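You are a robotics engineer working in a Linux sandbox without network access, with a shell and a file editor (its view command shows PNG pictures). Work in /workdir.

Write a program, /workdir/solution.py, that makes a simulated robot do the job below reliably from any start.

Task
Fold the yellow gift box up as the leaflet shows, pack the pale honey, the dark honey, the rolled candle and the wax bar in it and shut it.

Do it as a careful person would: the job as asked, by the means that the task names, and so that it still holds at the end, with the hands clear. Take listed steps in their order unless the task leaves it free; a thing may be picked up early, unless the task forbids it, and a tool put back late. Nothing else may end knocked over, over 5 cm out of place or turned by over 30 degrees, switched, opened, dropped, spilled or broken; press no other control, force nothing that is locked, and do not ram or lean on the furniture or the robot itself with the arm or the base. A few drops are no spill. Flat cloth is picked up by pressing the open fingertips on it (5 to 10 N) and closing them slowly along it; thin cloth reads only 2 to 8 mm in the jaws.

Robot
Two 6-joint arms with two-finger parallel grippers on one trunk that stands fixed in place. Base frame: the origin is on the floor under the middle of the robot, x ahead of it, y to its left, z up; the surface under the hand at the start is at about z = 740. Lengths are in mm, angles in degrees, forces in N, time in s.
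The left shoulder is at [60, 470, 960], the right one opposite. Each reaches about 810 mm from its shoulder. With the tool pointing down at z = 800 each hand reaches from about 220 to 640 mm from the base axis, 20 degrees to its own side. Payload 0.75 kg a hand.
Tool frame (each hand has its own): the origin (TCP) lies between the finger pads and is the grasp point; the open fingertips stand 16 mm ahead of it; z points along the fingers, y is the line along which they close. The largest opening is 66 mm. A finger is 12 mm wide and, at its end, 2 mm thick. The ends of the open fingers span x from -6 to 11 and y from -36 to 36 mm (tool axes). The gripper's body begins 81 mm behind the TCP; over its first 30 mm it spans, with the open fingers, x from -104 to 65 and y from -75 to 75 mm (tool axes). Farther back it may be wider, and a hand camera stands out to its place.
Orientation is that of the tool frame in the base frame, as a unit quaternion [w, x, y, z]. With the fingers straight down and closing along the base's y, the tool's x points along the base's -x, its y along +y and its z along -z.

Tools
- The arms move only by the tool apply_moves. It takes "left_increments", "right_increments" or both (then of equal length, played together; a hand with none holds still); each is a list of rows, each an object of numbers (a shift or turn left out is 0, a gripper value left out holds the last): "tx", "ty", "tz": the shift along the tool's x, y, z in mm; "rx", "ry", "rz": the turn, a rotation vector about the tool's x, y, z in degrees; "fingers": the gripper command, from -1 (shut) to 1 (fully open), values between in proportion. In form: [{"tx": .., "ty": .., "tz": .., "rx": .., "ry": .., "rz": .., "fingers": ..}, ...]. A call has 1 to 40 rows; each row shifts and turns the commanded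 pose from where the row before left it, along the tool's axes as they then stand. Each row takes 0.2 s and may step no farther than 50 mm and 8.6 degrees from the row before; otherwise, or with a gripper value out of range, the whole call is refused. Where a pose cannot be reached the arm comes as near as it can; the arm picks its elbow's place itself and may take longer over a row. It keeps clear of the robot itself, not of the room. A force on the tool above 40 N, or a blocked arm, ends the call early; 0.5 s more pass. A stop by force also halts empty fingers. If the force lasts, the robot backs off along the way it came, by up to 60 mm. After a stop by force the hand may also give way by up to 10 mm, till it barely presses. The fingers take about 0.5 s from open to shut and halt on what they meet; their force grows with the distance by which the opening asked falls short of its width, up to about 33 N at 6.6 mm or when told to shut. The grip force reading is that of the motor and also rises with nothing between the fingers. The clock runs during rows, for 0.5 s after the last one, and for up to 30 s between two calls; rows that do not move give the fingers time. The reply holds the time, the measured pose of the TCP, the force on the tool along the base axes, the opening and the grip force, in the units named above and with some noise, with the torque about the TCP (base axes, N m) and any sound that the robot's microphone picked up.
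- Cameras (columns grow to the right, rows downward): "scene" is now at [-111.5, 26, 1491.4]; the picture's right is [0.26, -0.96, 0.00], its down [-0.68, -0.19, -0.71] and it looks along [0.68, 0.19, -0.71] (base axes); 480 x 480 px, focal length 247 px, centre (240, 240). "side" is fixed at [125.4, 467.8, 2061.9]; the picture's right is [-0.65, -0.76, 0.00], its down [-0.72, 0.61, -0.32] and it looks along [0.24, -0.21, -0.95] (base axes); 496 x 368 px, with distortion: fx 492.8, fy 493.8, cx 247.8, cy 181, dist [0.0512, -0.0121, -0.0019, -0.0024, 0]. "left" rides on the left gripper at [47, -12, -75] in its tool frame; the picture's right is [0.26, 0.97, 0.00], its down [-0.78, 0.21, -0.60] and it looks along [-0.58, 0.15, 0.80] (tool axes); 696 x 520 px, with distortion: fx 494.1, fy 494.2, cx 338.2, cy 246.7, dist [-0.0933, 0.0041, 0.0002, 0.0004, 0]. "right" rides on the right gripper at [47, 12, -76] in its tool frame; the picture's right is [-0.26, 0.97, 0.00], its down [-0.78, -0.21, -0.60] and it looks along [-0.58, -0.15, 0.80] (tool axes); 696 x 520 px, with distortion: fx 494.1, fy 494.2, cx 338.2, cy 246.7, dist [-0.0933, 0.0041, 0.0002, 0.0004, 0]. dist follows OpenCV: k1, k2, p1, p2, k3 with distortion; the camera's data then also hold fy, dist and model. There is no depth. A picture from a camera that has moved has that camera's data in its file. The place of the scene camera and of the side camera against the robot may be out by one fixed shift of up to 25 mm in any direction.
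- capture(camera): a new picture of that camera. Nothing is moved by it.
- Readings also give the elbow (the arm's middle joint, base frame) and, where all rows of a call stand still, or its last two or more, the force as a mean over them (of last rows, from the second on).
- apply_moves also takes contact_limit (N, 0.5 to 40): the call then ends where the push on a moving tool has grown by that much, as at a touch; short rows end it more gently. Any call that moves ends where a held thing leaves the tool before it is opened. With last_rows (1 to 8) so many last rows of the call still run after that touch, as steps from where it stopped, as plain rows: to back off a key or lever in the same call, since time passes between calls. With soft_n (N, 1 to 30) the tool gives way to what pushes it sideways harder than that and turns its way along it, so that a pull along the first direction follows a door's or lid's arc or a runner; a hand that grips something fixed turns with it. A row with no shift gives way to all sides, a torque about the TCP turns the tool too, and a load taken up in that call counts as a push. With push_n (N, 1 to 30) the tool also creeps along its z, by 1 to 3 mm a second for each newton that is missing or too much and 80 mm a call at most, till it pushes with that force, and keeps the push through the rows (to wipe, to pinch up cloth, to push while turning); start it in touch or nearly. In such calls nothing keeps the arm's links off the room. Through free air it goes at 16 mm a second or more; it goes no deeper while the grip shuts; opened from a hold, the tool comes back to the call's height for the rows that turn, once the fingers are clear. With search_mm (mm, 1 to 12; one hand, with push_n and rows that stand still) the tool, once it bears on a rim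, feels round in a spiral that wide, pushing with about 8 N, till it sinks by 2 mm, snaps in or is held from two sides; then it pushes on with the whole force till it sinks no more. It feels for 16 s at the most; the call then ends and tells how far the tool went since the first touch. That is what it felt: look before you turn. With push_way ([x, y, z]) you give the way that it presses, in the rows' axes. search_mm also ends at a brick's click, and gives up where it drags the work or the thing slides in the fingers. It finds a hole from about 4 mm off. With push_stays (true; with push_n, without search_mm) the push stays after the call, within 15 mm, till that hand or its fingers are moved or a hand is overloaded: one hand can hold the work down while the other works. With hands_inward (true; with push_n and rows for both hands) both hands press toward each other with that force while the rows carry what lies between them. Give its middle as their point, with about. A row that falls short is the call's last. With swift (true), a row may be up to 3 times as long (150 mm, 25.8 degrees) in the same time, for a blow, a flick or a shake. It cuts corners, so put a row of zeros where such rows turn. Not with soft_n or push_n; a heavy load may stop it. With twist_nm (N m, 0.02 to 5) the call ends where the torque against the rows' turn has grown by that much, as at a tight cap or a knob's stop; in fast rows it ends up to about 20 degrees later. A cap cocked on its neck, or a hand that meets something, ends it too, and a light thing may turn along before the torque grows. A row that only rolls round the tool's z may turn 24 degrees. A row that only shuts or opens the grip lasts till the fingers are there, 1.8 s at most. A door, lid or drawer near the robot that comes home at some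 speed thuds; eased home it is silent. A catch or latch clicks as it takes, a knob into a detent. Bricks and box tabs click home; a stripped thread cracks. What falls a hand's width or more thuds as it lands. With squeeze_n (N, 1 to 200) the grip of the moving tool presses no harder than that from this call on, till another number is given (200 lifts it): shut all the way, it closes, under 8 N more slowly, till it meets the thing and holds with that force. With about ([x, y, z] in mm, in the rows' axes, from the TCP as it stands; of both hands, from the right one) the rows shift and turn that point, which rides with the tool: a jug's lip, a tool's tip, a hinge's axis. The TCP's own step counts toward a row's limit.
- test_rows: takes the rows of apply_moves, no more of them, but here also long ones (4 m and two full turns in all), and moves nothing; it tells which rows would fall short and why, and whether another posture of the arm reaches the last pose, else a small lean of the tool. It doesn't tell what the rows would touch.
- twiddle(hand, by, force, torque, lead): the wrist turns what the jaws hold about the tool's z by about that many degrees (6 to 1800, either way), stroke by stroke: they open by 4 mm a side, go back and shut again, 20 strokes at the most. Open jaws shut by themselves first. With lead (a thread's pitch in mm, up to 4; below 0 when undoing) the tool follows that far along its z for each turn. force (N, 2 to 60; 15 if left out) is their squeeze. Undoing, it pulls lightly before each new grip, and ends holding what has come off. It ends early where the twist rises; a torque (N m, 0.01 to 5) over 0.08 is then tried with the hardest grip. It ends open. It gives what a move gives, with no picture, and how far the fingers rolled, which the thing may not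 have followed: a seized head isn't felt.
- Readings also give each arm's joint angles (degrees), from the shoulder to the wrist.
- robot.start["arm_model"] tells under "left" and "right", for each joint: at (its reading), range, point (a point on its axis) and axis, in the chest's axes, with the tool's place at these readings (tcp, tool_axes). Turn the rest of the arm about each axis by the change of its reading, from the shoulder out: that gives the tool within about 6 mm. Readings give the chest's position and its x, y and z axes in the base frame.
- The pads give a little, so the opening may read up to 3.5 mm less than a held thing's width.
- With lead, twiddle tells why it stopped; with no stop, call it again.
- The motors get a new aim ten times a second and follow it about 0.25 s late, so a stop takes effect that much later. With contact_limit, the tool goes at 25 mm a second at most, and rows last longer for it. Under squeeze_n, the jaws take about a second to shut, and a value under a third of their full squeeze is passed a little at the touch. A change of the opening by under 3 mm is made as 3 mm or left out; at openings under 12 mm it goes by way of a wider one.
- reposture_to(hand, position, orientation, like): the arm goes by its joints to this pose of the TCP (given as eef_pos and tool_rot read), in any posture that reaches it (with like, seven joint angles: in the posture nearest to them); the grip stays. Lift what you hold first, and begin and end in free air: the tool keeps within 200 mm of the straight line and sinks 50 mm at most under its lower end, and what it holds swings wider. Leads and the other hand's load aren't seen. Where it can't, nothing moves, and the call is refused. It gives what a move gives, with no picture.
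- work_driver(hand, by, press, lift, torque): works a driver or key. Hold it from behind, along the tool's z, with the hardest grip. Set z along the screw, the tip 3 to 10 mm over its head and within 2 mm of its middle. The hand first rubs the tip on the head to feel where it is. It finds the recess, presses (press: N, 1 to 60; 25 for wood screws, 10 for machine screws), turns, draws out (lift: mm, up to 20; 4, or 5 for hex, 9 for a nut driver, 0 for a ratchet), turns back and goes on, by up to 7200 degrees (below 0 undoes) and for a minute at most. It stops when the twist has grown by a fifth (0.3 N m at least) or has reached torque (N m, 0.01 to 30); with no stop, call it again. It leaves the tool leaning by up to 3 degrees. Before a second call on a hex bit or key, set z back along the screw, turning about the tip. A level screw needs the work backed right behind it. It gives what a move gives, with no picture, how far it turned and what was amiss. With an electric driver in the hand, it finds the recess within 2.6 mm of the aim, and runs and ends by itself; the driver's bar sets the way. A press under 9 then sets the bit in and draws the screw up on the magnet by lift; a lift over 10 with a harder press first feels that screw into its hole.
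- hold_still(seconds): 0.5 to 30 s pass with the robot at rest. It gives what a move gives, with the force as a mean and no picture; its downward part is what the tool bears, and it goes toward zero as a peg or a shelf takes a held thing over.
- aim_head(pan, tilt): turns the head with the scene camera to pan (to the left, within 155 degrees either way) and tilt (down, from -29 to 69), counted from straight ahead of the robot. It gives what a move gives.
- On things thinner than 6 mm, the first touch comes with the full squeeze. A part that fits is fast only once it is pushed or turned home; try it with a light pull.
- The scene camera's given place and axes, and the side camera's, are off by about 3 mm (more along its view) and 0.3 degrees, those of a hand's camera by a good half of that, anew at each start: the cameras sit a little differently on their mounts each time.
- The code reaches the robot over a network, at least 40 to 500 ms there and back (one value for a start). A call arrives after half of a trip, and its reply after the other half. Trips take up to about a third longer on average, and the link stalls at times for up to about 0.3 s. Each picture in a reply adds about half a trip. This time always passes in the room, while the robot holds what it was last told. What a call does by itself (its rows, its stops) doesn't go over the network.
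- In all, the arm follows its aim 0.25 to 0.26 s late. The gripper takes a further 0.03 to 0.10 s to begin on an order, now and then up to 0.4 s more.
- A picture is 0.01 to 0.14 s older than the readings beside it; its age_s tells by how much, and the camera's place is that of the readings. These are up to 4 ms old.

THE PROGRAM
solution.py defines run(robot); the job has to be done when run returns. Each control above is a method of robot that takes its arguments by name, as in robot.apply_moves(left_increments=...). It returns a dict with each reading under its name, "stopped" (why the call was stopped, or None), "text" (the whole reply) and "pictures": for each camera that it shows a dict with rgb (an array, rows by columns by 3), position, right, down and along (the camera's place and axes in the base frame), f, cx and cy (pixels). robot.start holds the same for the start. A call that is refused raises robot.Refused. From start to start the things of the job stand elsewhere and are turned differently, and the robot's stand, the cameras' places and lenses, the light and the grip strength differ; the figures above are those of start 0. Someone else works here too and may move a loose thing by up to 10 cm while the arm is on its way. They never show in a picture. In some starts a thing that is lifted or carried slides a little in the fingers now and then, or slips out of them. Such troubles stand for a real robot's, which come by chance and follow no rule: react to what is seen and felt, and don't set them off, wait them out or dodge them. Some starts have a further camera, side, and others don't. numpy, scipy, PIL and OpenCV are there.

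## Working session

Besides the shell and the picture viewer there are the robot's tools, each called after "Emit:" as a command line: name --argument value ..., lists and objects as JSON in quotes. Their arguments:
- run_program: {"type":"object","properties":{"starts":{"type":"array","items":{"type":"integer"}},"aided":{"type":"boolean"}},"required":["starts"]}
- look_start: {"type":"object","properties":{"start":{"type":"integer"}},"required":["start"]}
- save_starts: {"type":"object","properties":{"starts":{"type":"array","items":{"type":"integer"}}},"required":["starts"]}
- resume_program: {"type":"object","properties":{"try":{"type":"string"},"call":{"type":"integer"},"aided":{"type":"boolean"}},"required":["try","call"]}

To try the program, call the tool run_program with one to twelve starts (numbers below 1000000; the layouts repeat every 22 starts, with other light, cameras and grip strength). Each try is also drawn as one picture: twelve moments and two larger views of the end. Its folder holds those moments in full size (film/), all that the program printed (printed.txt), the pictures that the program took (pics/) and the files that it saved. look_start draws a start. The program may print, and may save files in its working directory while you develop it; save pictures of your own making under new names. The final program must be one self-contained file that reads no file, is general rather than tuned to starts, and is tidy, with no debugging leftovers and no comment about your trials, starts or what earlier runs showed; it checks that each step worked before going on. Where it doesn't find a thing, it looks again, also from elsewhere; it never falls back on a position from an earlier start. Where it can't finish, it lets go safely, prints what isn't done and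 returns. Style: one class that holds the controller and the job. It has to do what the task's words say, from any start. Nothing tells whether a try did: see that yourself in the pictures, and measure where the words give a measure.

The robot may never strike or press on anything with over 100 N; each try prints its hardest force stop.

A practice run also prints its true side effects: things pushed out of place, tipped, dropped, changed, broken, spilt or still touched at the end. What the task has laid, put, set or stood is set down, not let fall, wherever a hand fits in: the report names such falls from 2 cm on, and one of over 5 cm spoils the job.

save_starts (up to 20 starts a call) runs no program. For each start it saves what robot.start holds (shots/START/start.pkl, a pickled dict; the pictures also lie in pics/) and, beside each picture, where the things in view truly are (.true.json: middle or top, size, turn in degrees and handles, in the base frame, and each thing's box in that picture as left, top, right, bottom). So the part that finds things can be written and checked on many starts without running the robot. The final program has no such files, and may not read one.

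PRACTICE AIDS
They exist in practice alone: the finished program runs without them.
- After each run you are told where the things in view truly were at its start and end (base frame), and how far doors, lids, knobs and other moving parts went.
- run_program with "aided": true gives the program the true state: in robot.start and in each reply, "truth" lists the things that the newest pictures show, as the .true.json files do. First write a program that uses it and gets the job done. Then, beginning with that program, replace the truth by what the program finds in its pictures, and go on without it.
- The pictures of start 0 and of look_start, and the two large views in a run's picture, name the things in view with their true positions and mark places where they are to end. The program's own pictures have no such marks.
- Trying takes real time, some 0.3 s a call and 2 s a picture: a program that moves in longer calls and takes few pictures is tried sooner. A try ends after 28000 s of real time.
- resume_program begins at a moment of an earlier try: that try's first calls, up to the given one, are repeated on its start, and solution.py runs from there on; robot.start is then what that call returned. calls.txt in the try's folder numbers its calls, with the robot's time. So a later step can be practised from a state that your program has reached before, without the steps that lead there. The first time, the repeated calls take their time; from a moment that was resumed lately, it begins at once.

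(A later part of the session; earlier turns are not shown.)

View /workdir/v/a.png

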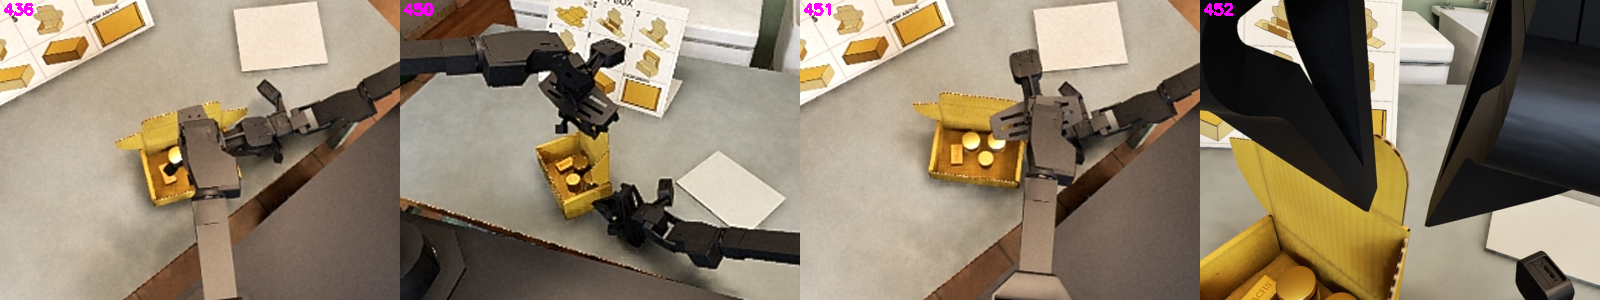

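```bash
cd /workdir && ls && wc -l lib3.py man.py && cat lib3.py
```

```text
dry.py
full.txt
job.txt
lay.py
lib0.py
lib1.py
lib2.py
lib3.py
man.py
man_old.py
mk.sh
ov.py
p2.sh
pics
plot.py
poses.pkl
pr.sh
runs
seg.py
shots
show.py
solution.py
start0
t1.py
t10.py
t11.py
t12.py
t13.py
t14.py
t15.py
t16.py
t17.py
t18.py
t2.py
t3.py
t4.py
t5.py
t6.py
t7.py
t8.py
t9.py
tb.py
v
  232 lib3.py
  189 man.py
  421 total
import numpy as np, cv2, pickle
from scipy.spatial.transform import Rotation as Rot
np.set_printoptions(precision=1,suppress=True,linewidth=200)
def qR(q): return Rot.from_quat([q[1],q[2],q[3],q[0]]).as_matrix()
def rv(v): return cv2.Rodrigues(np.radians(np.asarray(v,float)))[0]
def lg(R): return Rot.from_matrix(R).as_rotvec(degrees=True)
def Rx(a): return rv([a,0,0])
def Ry(a): return rv([0,a,0])
def Rz(a): return rv([0,0,a])
def T(R=np.eye(3),p=(0,0,0)):
    M=np.eye(4); M[:3,:3]=R; M[:3,3]=p; return M
def inv(M): return T(M[:3,:3].T,-M[:3,:3].T@M[:3,3])
def ap(M,P): return np.asarray(P,float)@M[:3,:3].T+M[:3,3]
DOWN=np.diag([-1.,1,-1])
J=[0,1,3,4,5,6]
def ry(a): c,s=np.cos(np.radians(a)),np.sin(np.radians(a)); return np.array([[c,0,s],[0,1,0],[-s,0,c]])
def rz(a): c,s=np.cos(np.radians(a)),np.sin(np.radians(a)); return np.array([[c,-s,0],[s,c,0],[0,0,1]])
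class Kin:
    def __init__(s,start,h):
        m=start['arm_model'][h]; s.rng=np.array(m['range'])[J]; s.sg=-1 if h=='left' else 1
        s.o=np.array([60,-470*s.sg+.1,960.2]); s.up=np.array([59.55,0,300]); s.fore=300.; s.hand=199.8
    def chain(s,q):
        R1=rz(s.sg*q[0]); R2=R1@ry(q[1]); R3=R2@ry(q[2]); R4=R3@rz(s.sg*q[3]); R5=R4@ry(q[4]); R6=R5@rz(s.sg*q[5])
        e=s.o+R2@s.up; w=e+R3[:,2]*s.fore
        return T(R6,w+R6[:,2]*s.hand),np.array([s.o,s.o,e,e+R3[:,2]*200,w,w+R6[:,2]*105]),np.array([s.sg*R1[:,2],R1[:,1],R1[:,1],s.sg*R3[:,2],R4[:,1],s.sg*R6[:,2]])
    def fk(s,q): return s.chain(q)[0]
    def jac(s,q):
        M,P,A=s.chain(q)
        return M,np.vstack([np.radians(np.cross(A,M[:3,3]-P)).T,A.T])
    def ik(s,G,like,branch=(1,-1)):
        w=G[:3,3]-G[:3,2]*s.hand-s.o; r=np.hypot(w[0],w[1]); d=np.linalg.norm(w); u=np.linalg.norm(s.up); a0=np.degrees(np.arctan2(s.up[0],s.up[2]))
        ac=lambda c:np.degrees(np.arccos(np.clip(c,-1,1))); az=np.degrees(np.arctan2(w[1],w[0]))
        q2=np.degrees(np.arctan2(r,w[2]))-ac((u*u+d*d-s.fore**2)/(2*u*d))-a0; q3=180-ac((u*u+s.fore**2-d*d)/(2*u*s.fore))+a0
        R=(rz(az)@ry(q2+q3)).T@G[:3,:3]; out=[]
        for b in branch:
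            q4=np.degrees(np.arctan2(b*R[1,2],b*R[0,2])); q5=b*ac(R[2,2]); X=(rz(q4)@ry(q5)).T@R
            q=np.array([s.sg*az,q2,q3,s.sg*q4,q5,s.sg*np.degrees(np.arctan2(X[1,0],X[0,0]))]); q[[3,5]]+=360*np.round((np.asarray(like)-q)[[3,5]]/360); out.append(q)
        q=min(out,key=lambda q:np.abs(q-like).sum())
        return q,max(0,d-u-s.fore+3,(s.rng[:,0]-q).max(),(q-s.rng[:,1]).max())
def campose(c): return T(Rot.from_matrix(np.array([c['right'],c['down'],c['along']]).T).as_matrix(),c['position'])
def Kd(c): return np.array([[c['f'],0,c['cx']],[0,c.get('fy',c['f']),c['cy']],[0,0,1.]]),np.array(c.get('dist',[0]*5),float)
def proj(c,Pc):
    K,d=Kd(c); z=np.maximum(Pc[...,2],1e-3); x=Pc[...,0]/z; y=Pc[...,1]/z; r=np.minimum(x*x+y*y,2.0)
    g=1+d[0]*r+d[1]*r*r+d[4]*r**3
    return np.stack([K[0,0]*(x*g+2*d[2]*x*y+d[3]*(r+2*x*x))+K[0,2],K[1,1]*(y*g+d[2]*(r+2*y*y)+2*d[3]*x*y)+K[1,2]],-1)
def rays(c,uv):
    K,d=Kd(c); u=cv2.undistortPoints(np.asarray(uv,float).reshape(-1,1,2),K,d).reshape(-1,2)
    return np.c_[u,np.ones(len(u))]
def tool(r,h): return T(qR(r[h+'_tool_rot']),r[h+'_eef_pos'])
def joints(r,h): return np.array(r[h+'_joint angles'])[J]
_out=[]
def say(*a): _out.append(' '.join(map(str,a))); open('out.txt','w').write('\n'.join(_out)+'\n')
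TIP=T(p=[4,0,16])
def unit(v): v=np.asarray(v,float); return v/np.linalg.norm(v)
def pose(p,axis=(0,0,-1),jaw=(0,1,0)):
    z=unit(axis); x=unit(np.cross(jaw,z)); return T(np.c_[x,np.cross(z,x),z],p)
def about(p,axis,a): R=rv(unit(axis)*a); return T(R,np.asarray(p,float)-R@p)
def sh(x=0,y=0,z=0): return T(p=[x,y,z])
FLIP=T(Rz(180))
def torq(kin,q):
    M,P,A=kin.chain(q); g=np.array([0,0,-9.81e-3])
    ms=[(1,.8,(P[1]+P[2])/2+.2*(P[2]-P[1])),(2,.32,P[2]+(P[3]-P[2])*.55),(3,.41,P[3]+(P[4]-P[3])*.5),(4,.12,P[4]+(P[5]-P[4])*.5),(5,.7,ap(M,[-12,0,-110]))]
    return np.array([sum(A[j]@np.cross(c-P[j],m*g) for k,m,c in ms if k>=j) for j in range(6)])
def lerp(A,G,t): return T(A[:3,:3]@rv(lg(A[:3,:3].T@G[:3,:3])*t),A[:3,3]+(G[:3,3]-A[:3,3])*t)
def sym(h): return h+[(x,-y) for x,y in h[::-1]]
PAN={'base':(None,None,None,sym([(-56.5,93.3),(56.5,93.3)])),
 'fw':('base',(-56.5,0),(0,1),sym([(-56.5,90),(-119.3,90)])),'bw':('base',(56.5,0),(0,-1),sym([(56.5,90),(119.5,90)])),
 'lid':('bw',(119.5,0),(0,-1),sym([(119.5,82),(229.2,82)])),
 'tuck':('lid',(229.2,0),(0,-1),sym([(229.2,78.2),(265,78.2),(273.1,76.7),(280.4,72.2),(285.3,65.6),(287.6,55.2)]))}
for k,s_ in(('l',1),('r',-1)):
    m=lambda P,a=1:[(x*a,y*s_) for x,y in P]; E_=[(59.8,90),(117.3,90),(115.8,117.2),(102.3,142.7),(64.3,142.7),(60,138.5)]
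    PAN[k+'fe']=('fw',(0,90*s_),(s_,0),m(E_,-1)); PAN[k+'be']=('bw',(0,90*s_),(s_,0),m(E_))
    PAN[k+'ow']=('base',(0,93.3*s_),(s_,0),m([(-58.2,93.3),(58.2,93.3),(58.2,156.3),(-58.2,156.3)]))
    PAN[k+'wt']=(k+'ow',(0,156.3*s_),(s_,0),m([(-54,156.3),(54,156.3),(54,163.2),(-54,163.2)]))
    PAN[k+'iw']=(k+'wt',(0,163.2*s_),(s_,0),m([(-53.9,163.2),(53.9,163.2),(51,224.4),(-51,224.4)]))
    PAN[k+'lw']=('lid',(0,82*s_),(s_,0),m([(122.8,82),(123.9,91),(127.7,100),(134.3,109.6),(143.8,118.9),(157.5,129.3),(169.2,136.4),(204.3,136.4),(223.6,82)]))
def panel(n,A):
    par,p,ax,_=PAN[n]
    return np.eye(4) if par is None else panel(par,A)@about([*p,1.4],[*ax,0],A.get(n,0))
def cuboid(x,y,d,st=6):
    g=np.stack(np.meshgrid(*[np.linspace(a,b,int((b-a)/st)+2) for a,b in(x,y,d)],indexing='ij'),-1); m=np.ones(g.shape[:3],bool); m[1:-1,1:-1,1:-1]=0
    return g[m]*[1,1,-1]
BODY=dict(rail=cuboid((-29,21),(-75,75),(97,127)),mount=cuboid((-108,-24),(-28,28),(97,150)),cam=cuboid((16,61),(-35,15),(78,125)),wrist=cuboid((-39,31),(-40,40),(127,230)))
FING=np.array([(u*min(5.2+.4*d,27),v*(2+.305*min(d,70)),-d) for d in np.r_[0:30:3,30:98:5] for u in np.linspace(-1,1,9) for v in(0,.5,1)])
def parts(w): return dict(BODY,fp=FING+[0,w/2,0],fm=(FING+[0,w/2,0])*[1,-1,1])
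def pdist(P,poly):
    a=np.array(poly,float); d=np.roll(a,-1,0)-a; r=P[:,None,:2]-a; t=np.clip((r*d).sum(2)/(d*d).sum(1),0,1)
    e=np.linalg.norm(r-t[...,None]*d,axis=2).min(1); c=d[:,0]*r[...,1]-d[:,1]*r[...,0]; e[(c>=0).all(1)|(c<=0).all(1)]=0
    return np.hypot(e,P[:,2]-1.4)-1.4
def clear(G,w,A,lim=8,skip=()):
    out={}
    for k,P in parts(w).items():
        P=ap(G,P)
        if P[:,2].min()<lim: out[k+'/table']=int(P[:,2].min())
        for n in PAN:
            if n in skip and k[0]=='f': continue
            d=pdist(ap(inv(panel(n,A)),P),PAN[n][3]).min()
            if d<lim: out[k+'/'+n]=int(round(d))
    return out
SAG=np.array([0,.166,.134,.6,.4,0]); FR0=np.array([.21,.63,.46,.2,.29,.31]); FR1=np.array([0,.083,0,.107,.18,0]); STIFF=np.array([2.5,4.2,7,.8,2.5,.5])
class Arm:
    def __init__(s,start,h):
        s.h=h; s.kin=Kin(start,h); s.cmd=tool(start,h); s.cam=inv(s.cmd)@campose(start['pictures'][h]); s.loose=True
        s.off=np.zeros(6); s.shift=np.zeros(3); s.bias=np.zeros(6); s.q=s.read(start); s.dir=np.zeros(6); s.f=1
    def tip(s,q): return T(p=s.shift)@s.kin.fk(q+s.off)@TIP
    def solve(s,G,q):
        q,e=s.kin.ik(T(p=-s.shift)@G@inv(TIP),q+s.off); return q-s.off,e
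    def read(s,r): return s.kin.ik(tool(r,s.h),joints(r,s.h))[0]
    def lead(s,q,F=None):
        t=torq(s.kin,q); d=(FR0+FR1*np.abs(t))*s.dir+s.bias
        if F is not None:
            M,P,A=s.kin.chain(q); Jp=np.radians(np.cross(A,(M@TIP)[:3,3]-P)).T; give=Jp.T*.0573/STIFF[:,None]
            d=d+give@(np.array(F,float)-np.linalg.solve(Jp@give,Jp@d))
        return d-SAG*t
    def row(s,q,f,F=None):
        s.dir=np.clip(s.dir+(q-s.est)/(.06 if F is None else .4),-1,1); s.est=s.q=q
        G=s.kin.fk(q+s.lead(q,F)); D=inv(s.cmd)@G; n=int(max(np.linalg.norm(D[:3,3])/48,np.linalg.norm(lg(D[:3,:3]))/8.4))+1; out=[]; A=s.cmd
        for i in range(1,n+1):
            M=lerp(A,G,i/n); D=inv(s.cmd)@M; s.cmd=M
            out.append(dict(zip(('tx','ty','tz','rx','ry','rz','fingers'),map(float,np.r_[D[:3,3],lg(D[:3,:3]),f]))))
        s.f=f; return out
def short(k): return {'lid':'lid','tuck flap':'tuck','lid flap':'tuck'}.get(k,''.join(w[0] for w in k.split()))
PIV={'row':(0,-93.3),'low':(0,93.3),'fw':(-56.5,0),'bw':(56.5,0)}
class C:
    v=0
    def __init__(s,robot,state=None):
        s.r=robot; s.last=robot.start; s.log=[]; s.n=0; s.states={}; s.A={}; s.h='L'; s.slip=np.zeros(3); s.corr=np.zeros(3); s.F=np.zeros(3); s.dry=type(robot).__name__=='Mock'
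        if state:
            d,s.box,s.A=pickle.loads(state); s.a={}
            for h in d: s.a[h]=a=Arm.__new__(Arm); a.__dict__=d[h]; a.kin=Kin(robot.start,a.h)
        else: s.a={h[0].upper():Arm(robot.start,h) for h in('left','right')}
    @property
    def arm(s): return s.a[s.h]
    def now(s): return inv(s.box)@s.arm.tip(s.arm.read(s.last))
    def aim(s): return inv(s.box)@s.arm.tip(s.arm.q)
    def width(s): return s.last[s.arm.h+'_gripper_width']
    def path(s,Gs,step=25,turn=5.5):
        a=s.arm; A=s.aim(); q=a.q; out=[]
        for G in Gs:
            n=int(max(1,np.ceil(np.linalg.norm(G[:3,3]-A[:3,3])/step-1e-3),np.ceil(np.linalg.norm(lg(A[:3,:3].T@G[:3,:3]))/turn-1e-3)))
            for i in range(1,n+1):
                q1,e=a.solve(s.box@lerp(A,G,i/n),q); m=int(np.ceil(np.abs(q1-q).max()/(1.6*turn)+1e-6))
                out+=[q+(q1-q)*j/m for j in range(1,m+1)]; q=q1
                if e>1: say('unreachable',q,round(e))
            A=G
        return out
    def play(s,qs,w=None,F=None,learn=False,late=False,**k):
        a=s.arm; q0=a.read(s.last); a.est=(q0 if F is None else a.q).copy(); F=None if F is None else s.box[:3,:3]@F
        fs=np.full(len(qs),a.f) if w is None else np.interp(np.linspace(0,1,len(qs)+1)[1:],np.linspace(0,1,np.size(w)),np.minimum(np.atleast_1d(w)/33-1,1))
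        if late: qs=list(qs)+[qs[-1]]; fs=np.r_[a.f,fs]
        rows=[r for q,f in zip(qs,fs) for r in a.row(q,f,F)]
        for i in range(0,len(rows),40):
            s.last=s.r.apply_moves(**{a.h+'_increments':rows[i:i+40]},**k); s.n+=1
            if 'out of reach' in s.last['text']: s.last['stopped']=s.last['text'].split('out of reach')[1][30:]
            if s.last['stopped']:
                say(s.n,'STOP',s.last['stopped'][:110]); a.q=a.read(s.last); a.cmd=tool(s.last,a.h); a.bias=a.bias-a.lead(a.q); a.loose=True; break
        if learn:
            q1=a.read(s.last); a.bias+=np.where((np.abs(q1-q0)>.25)|((a.q-q1)*a.dir>0),.7,0)*(a.q-q1)
        s.keep()
        ex=[l for l in s.last['text'].split('\n') if l and not l.startswith(('left','right','clock','chest','head','stop'))]
        if ex: say(s.n,'text:',ex)
    def go(s,Gs,w=None,step=25,turn=5.5,**k): s.play(s.path([Gs] if isinstance(Gs,np.ndarray) else Gs,step,turn),w,**k)
    def settle(s,G,w=None,n=2):
        s.go(G,w); G=G if isinstance(G,np.ndarray) else G[-1]
        for _ in range(n):
            if np.linalg.norm(s.now()[:3,3]-G[:3,3])<1.0: break
            a=s.arm; e=a.q-a.read(s.last); a.bias+=np.where(e*a.dir>0,.8,0)*e; s.go(G)
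        if not s.arm.loose: s.arm.bias*=.5
    def press(s,F,**k):
        a=s.arm; a.dir[1:3]=np.clip(a.kin.jac(a.q)[1][:3].T@s.box[:3,:3]@F*.0573,-1,1)[1:3]; s.play([a.q]*2,F=F,**k)
    def bear(s,Gs,F,w=None,**k):
        """in firm contact: the path rides on where the tip has really got to"""
        a=s.arm; F=np.array(F,float); s.go([T(p=s.slip)@G for G in Gs],w,turn=3,F=F+s.corr,**k)
        if s.dry: return
        if s.last['stopped']: s.slip=(s.now()-Gs[-1])[:3,3]; a.bias*=0; return
        s.slip=(s.now()-Gs[-1])[:3,3]; a.q=a.solve(s.box@T(p=s.slip)@Gs[-1],a.q)[0]
        s.F=-s.box[:3,:3].T@s.last[a.h+'_force']; s.corr[2]=np.clip(s.corr[2]+.4*(F-s.F)[2],-8,8)
    def grip(s,w,**k):
        a=s.arm; a.f=min(1,w/33-1); s.last=s.r.apply_moves(**{a.h+'_increments':[dict(fingers=a.f)]},**k); s.n+=1; s.keep()
    def wait(s,t): s.last=s.r.hold_still(seconds=t); s.n+=1; s.keep()
    def best(s,Gs,flips=(0,1)):
        """flip and start posture with the widest joint margins along the poses"""
        a=s.arm; out=[]
        for f in flips:
            for b in(1,-1):
                q=np.zeros(6); qs=[]
                for G in Gs:
                    G=T(p=-a.shift)@s.box@G@(FLIP if f else np.eye(4))@inv(TIP); q,e=a.kin.ik(G,q,(b,)); qs.append(q)
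                qs=np.array(qs); m=min((qs-a.kin.rng[:,0]).min(),(a.kin.rng[:,1]-qs).min(),np.abs(qs[:,4]).min(),qs[:,2].min()-15); out.append((m-.01*np.abs(qs[:,3]).max(),f,qs-a.off))
        return max(out,key=lambda o:o[0])
    def jump(s,G,like=None):
        a=s.arm; q,e=a.solve(s.box@G,a.q if like is None else np.array(like,float)); a.bias=np.zeros(6); a.dir=np.zeros(6); qc=q+a.lead(q); M=a.kin.fk(qc)
        s.last=s.r.reposture_to(hand=a.h,position=M[:3,3].tolist(),orientation=np.roll(Rot.from_matrix(M[:3,:3]).as_quat(),1).tolist(),like=np.insert(qc,2,0).tolist()); s.n+=1
        a.cmd=M; a.q=q; a.loose=False; s.keep()
        if e>1 or s.last['stopped'] or np.abs(a.read(s.last)-q).max()>3: say('jump',q,e,a.read(s.last)-q,s.last['stopped'])
    def swing(s,q1,w=None):
        """by the joints, in free air"""
        q=s.arm.q; n=int(np.ceil(np.abs(q1-q).max()/1.5))+1; qs=[]; A=s.arm.kin.fk(q)
        for i in range(1,n+1):
            qi=q+(q1-q)*i/n; G=s.arm.kin.fk(qi)
            if i==n or np.linalg.norm(G[:3,3]-A[:3,3])>22 or np.linalg.norm(lg(A[:3,:3].T@G[:3,:3]))>4.5: qs.append(qi); A=G
        s.play(qs,w)
    def keep(s): s.states[s.n]=pickle.dumps(({h:{k:v for k,v in a.__dict__.items() if k!='kin'} for h,a in s.a.items()},s.box,s.A)); pickle.dump(s.states,open('states.pkl','wb'))
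    def truth(s): return {short(t['name'].replace('yellow gift box ','')) if 'gift box ' in t['name'] else t['name']:t for t in s.last.get('truth',[])}
    def rep(s,tag=''):
        t=s.truth(); b=t.get('yellow gift box'); B=inv(s.box); A={k:round(v['now']) for k,v in t.items() if 'now' in v}
        ch={k:v for k,v in A.items() if abs(v-s.A.get(k,0))>1.5}; s.A.update(ch); yaw=np.degrees(np.arctan2(s.box[1,0],s.box[0,0]))
        say(s.n,tag,s.aim()[:3,3].round(),'e',(s.now()-s.aim())[:3,3],'F',(B[:3,:3]@s.last[s.arm.h+'_force']).round(),'w',s.width(),'g',round(s.last[s.arm.h+'_grasp_force']),'box',*((ap(B,b['centre']).round(),int((b['yaw']+90-yaw+90)%180-90),b['tilt']) if b else ''),' '.join(f'{k}={v}' for k,v in ch.items())); s.keep()
    def snap(s,c,tag=''):
        r=s.r.capture(camera=c); s.n+=1; p=dict(r['pictures'][c]); s.last=dict(s.last,truth=r.get('truth',[]))
        s.log.append(dict(tag=tag,cam=c,pic=p,read={k:v for k,v in s.last.items() if k!='pictures'},n=s.n,box=s.box,tip=s.box@s.now(),A=dict(s.A))); s.keep()
        pickle.dump(dict(log=s.log),open('log.pkl','wb')); return p
    def rebox(s):
        if s.dry: return
        t=s.truth(); A=[(0,0)]; b=t['yellow gift box']; Bq=[b['centre'][:2]]
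        for n,p in PIV.items():
            if n in t: A.append(p); Bq.append(t[n]['pivot'][:2])
        A=np.array(A,float);Bq=np.array(Bq); a=A-A.mean(0);q=Bq-Bq.mean(0); num=(a[:,0]*q[:,1]-a[:,1]*q[:,0]).sum(); den=(a*q).sum(); y=np.radians(b['yaw']+90)
        if np.cos(y)*s.box[0,0]+np.sin(y)*s.box[1,0]<0: y+=np.pi
        R=Rz(np.degrees(np.arctan2(num+1e4*np.sin(y),den+1e4*np.cos(y)))); s.box=T(R,np.r_[Bq.mean(0)-R[:2,:2]@A.mean(0),740]); s.keep()
def resume(robot,run,n):
    import glob
    c=C(robot,pickle.load(open(glob.glob(f'/workdir/runs/{run:03d}_*/states.pkl')[0],'rb'))[n]); c.n=n
    if c.dry:
        for a in c.a.values(): M=a.cmd; robot.reposture_to(a.h,M[:3,3],np.roll(Rot.from_matrix(M[:3,:3]).as_quat(),1),list(np.insert(a.q,2,0)))
    return c
def start0(robot):
    if 'left' not in robot.start['pictures']: robot.start['pictures']=pickle.load(open('/workdir/shots/0/start.pkl','rb'))['pictures']
    c=C(robot); c.box=T(Rz(-14.45),[401,294,740])
    c.a['L'].off=np.array([-.21,-.02,.08,0,1.49,-1.39]); c.a['L'].shift=np.array([4.4,-1.1,0])
    c.a['R'].off=np.array([-.71,-.29,.12,1.76,.97,1.24])
    return c
```

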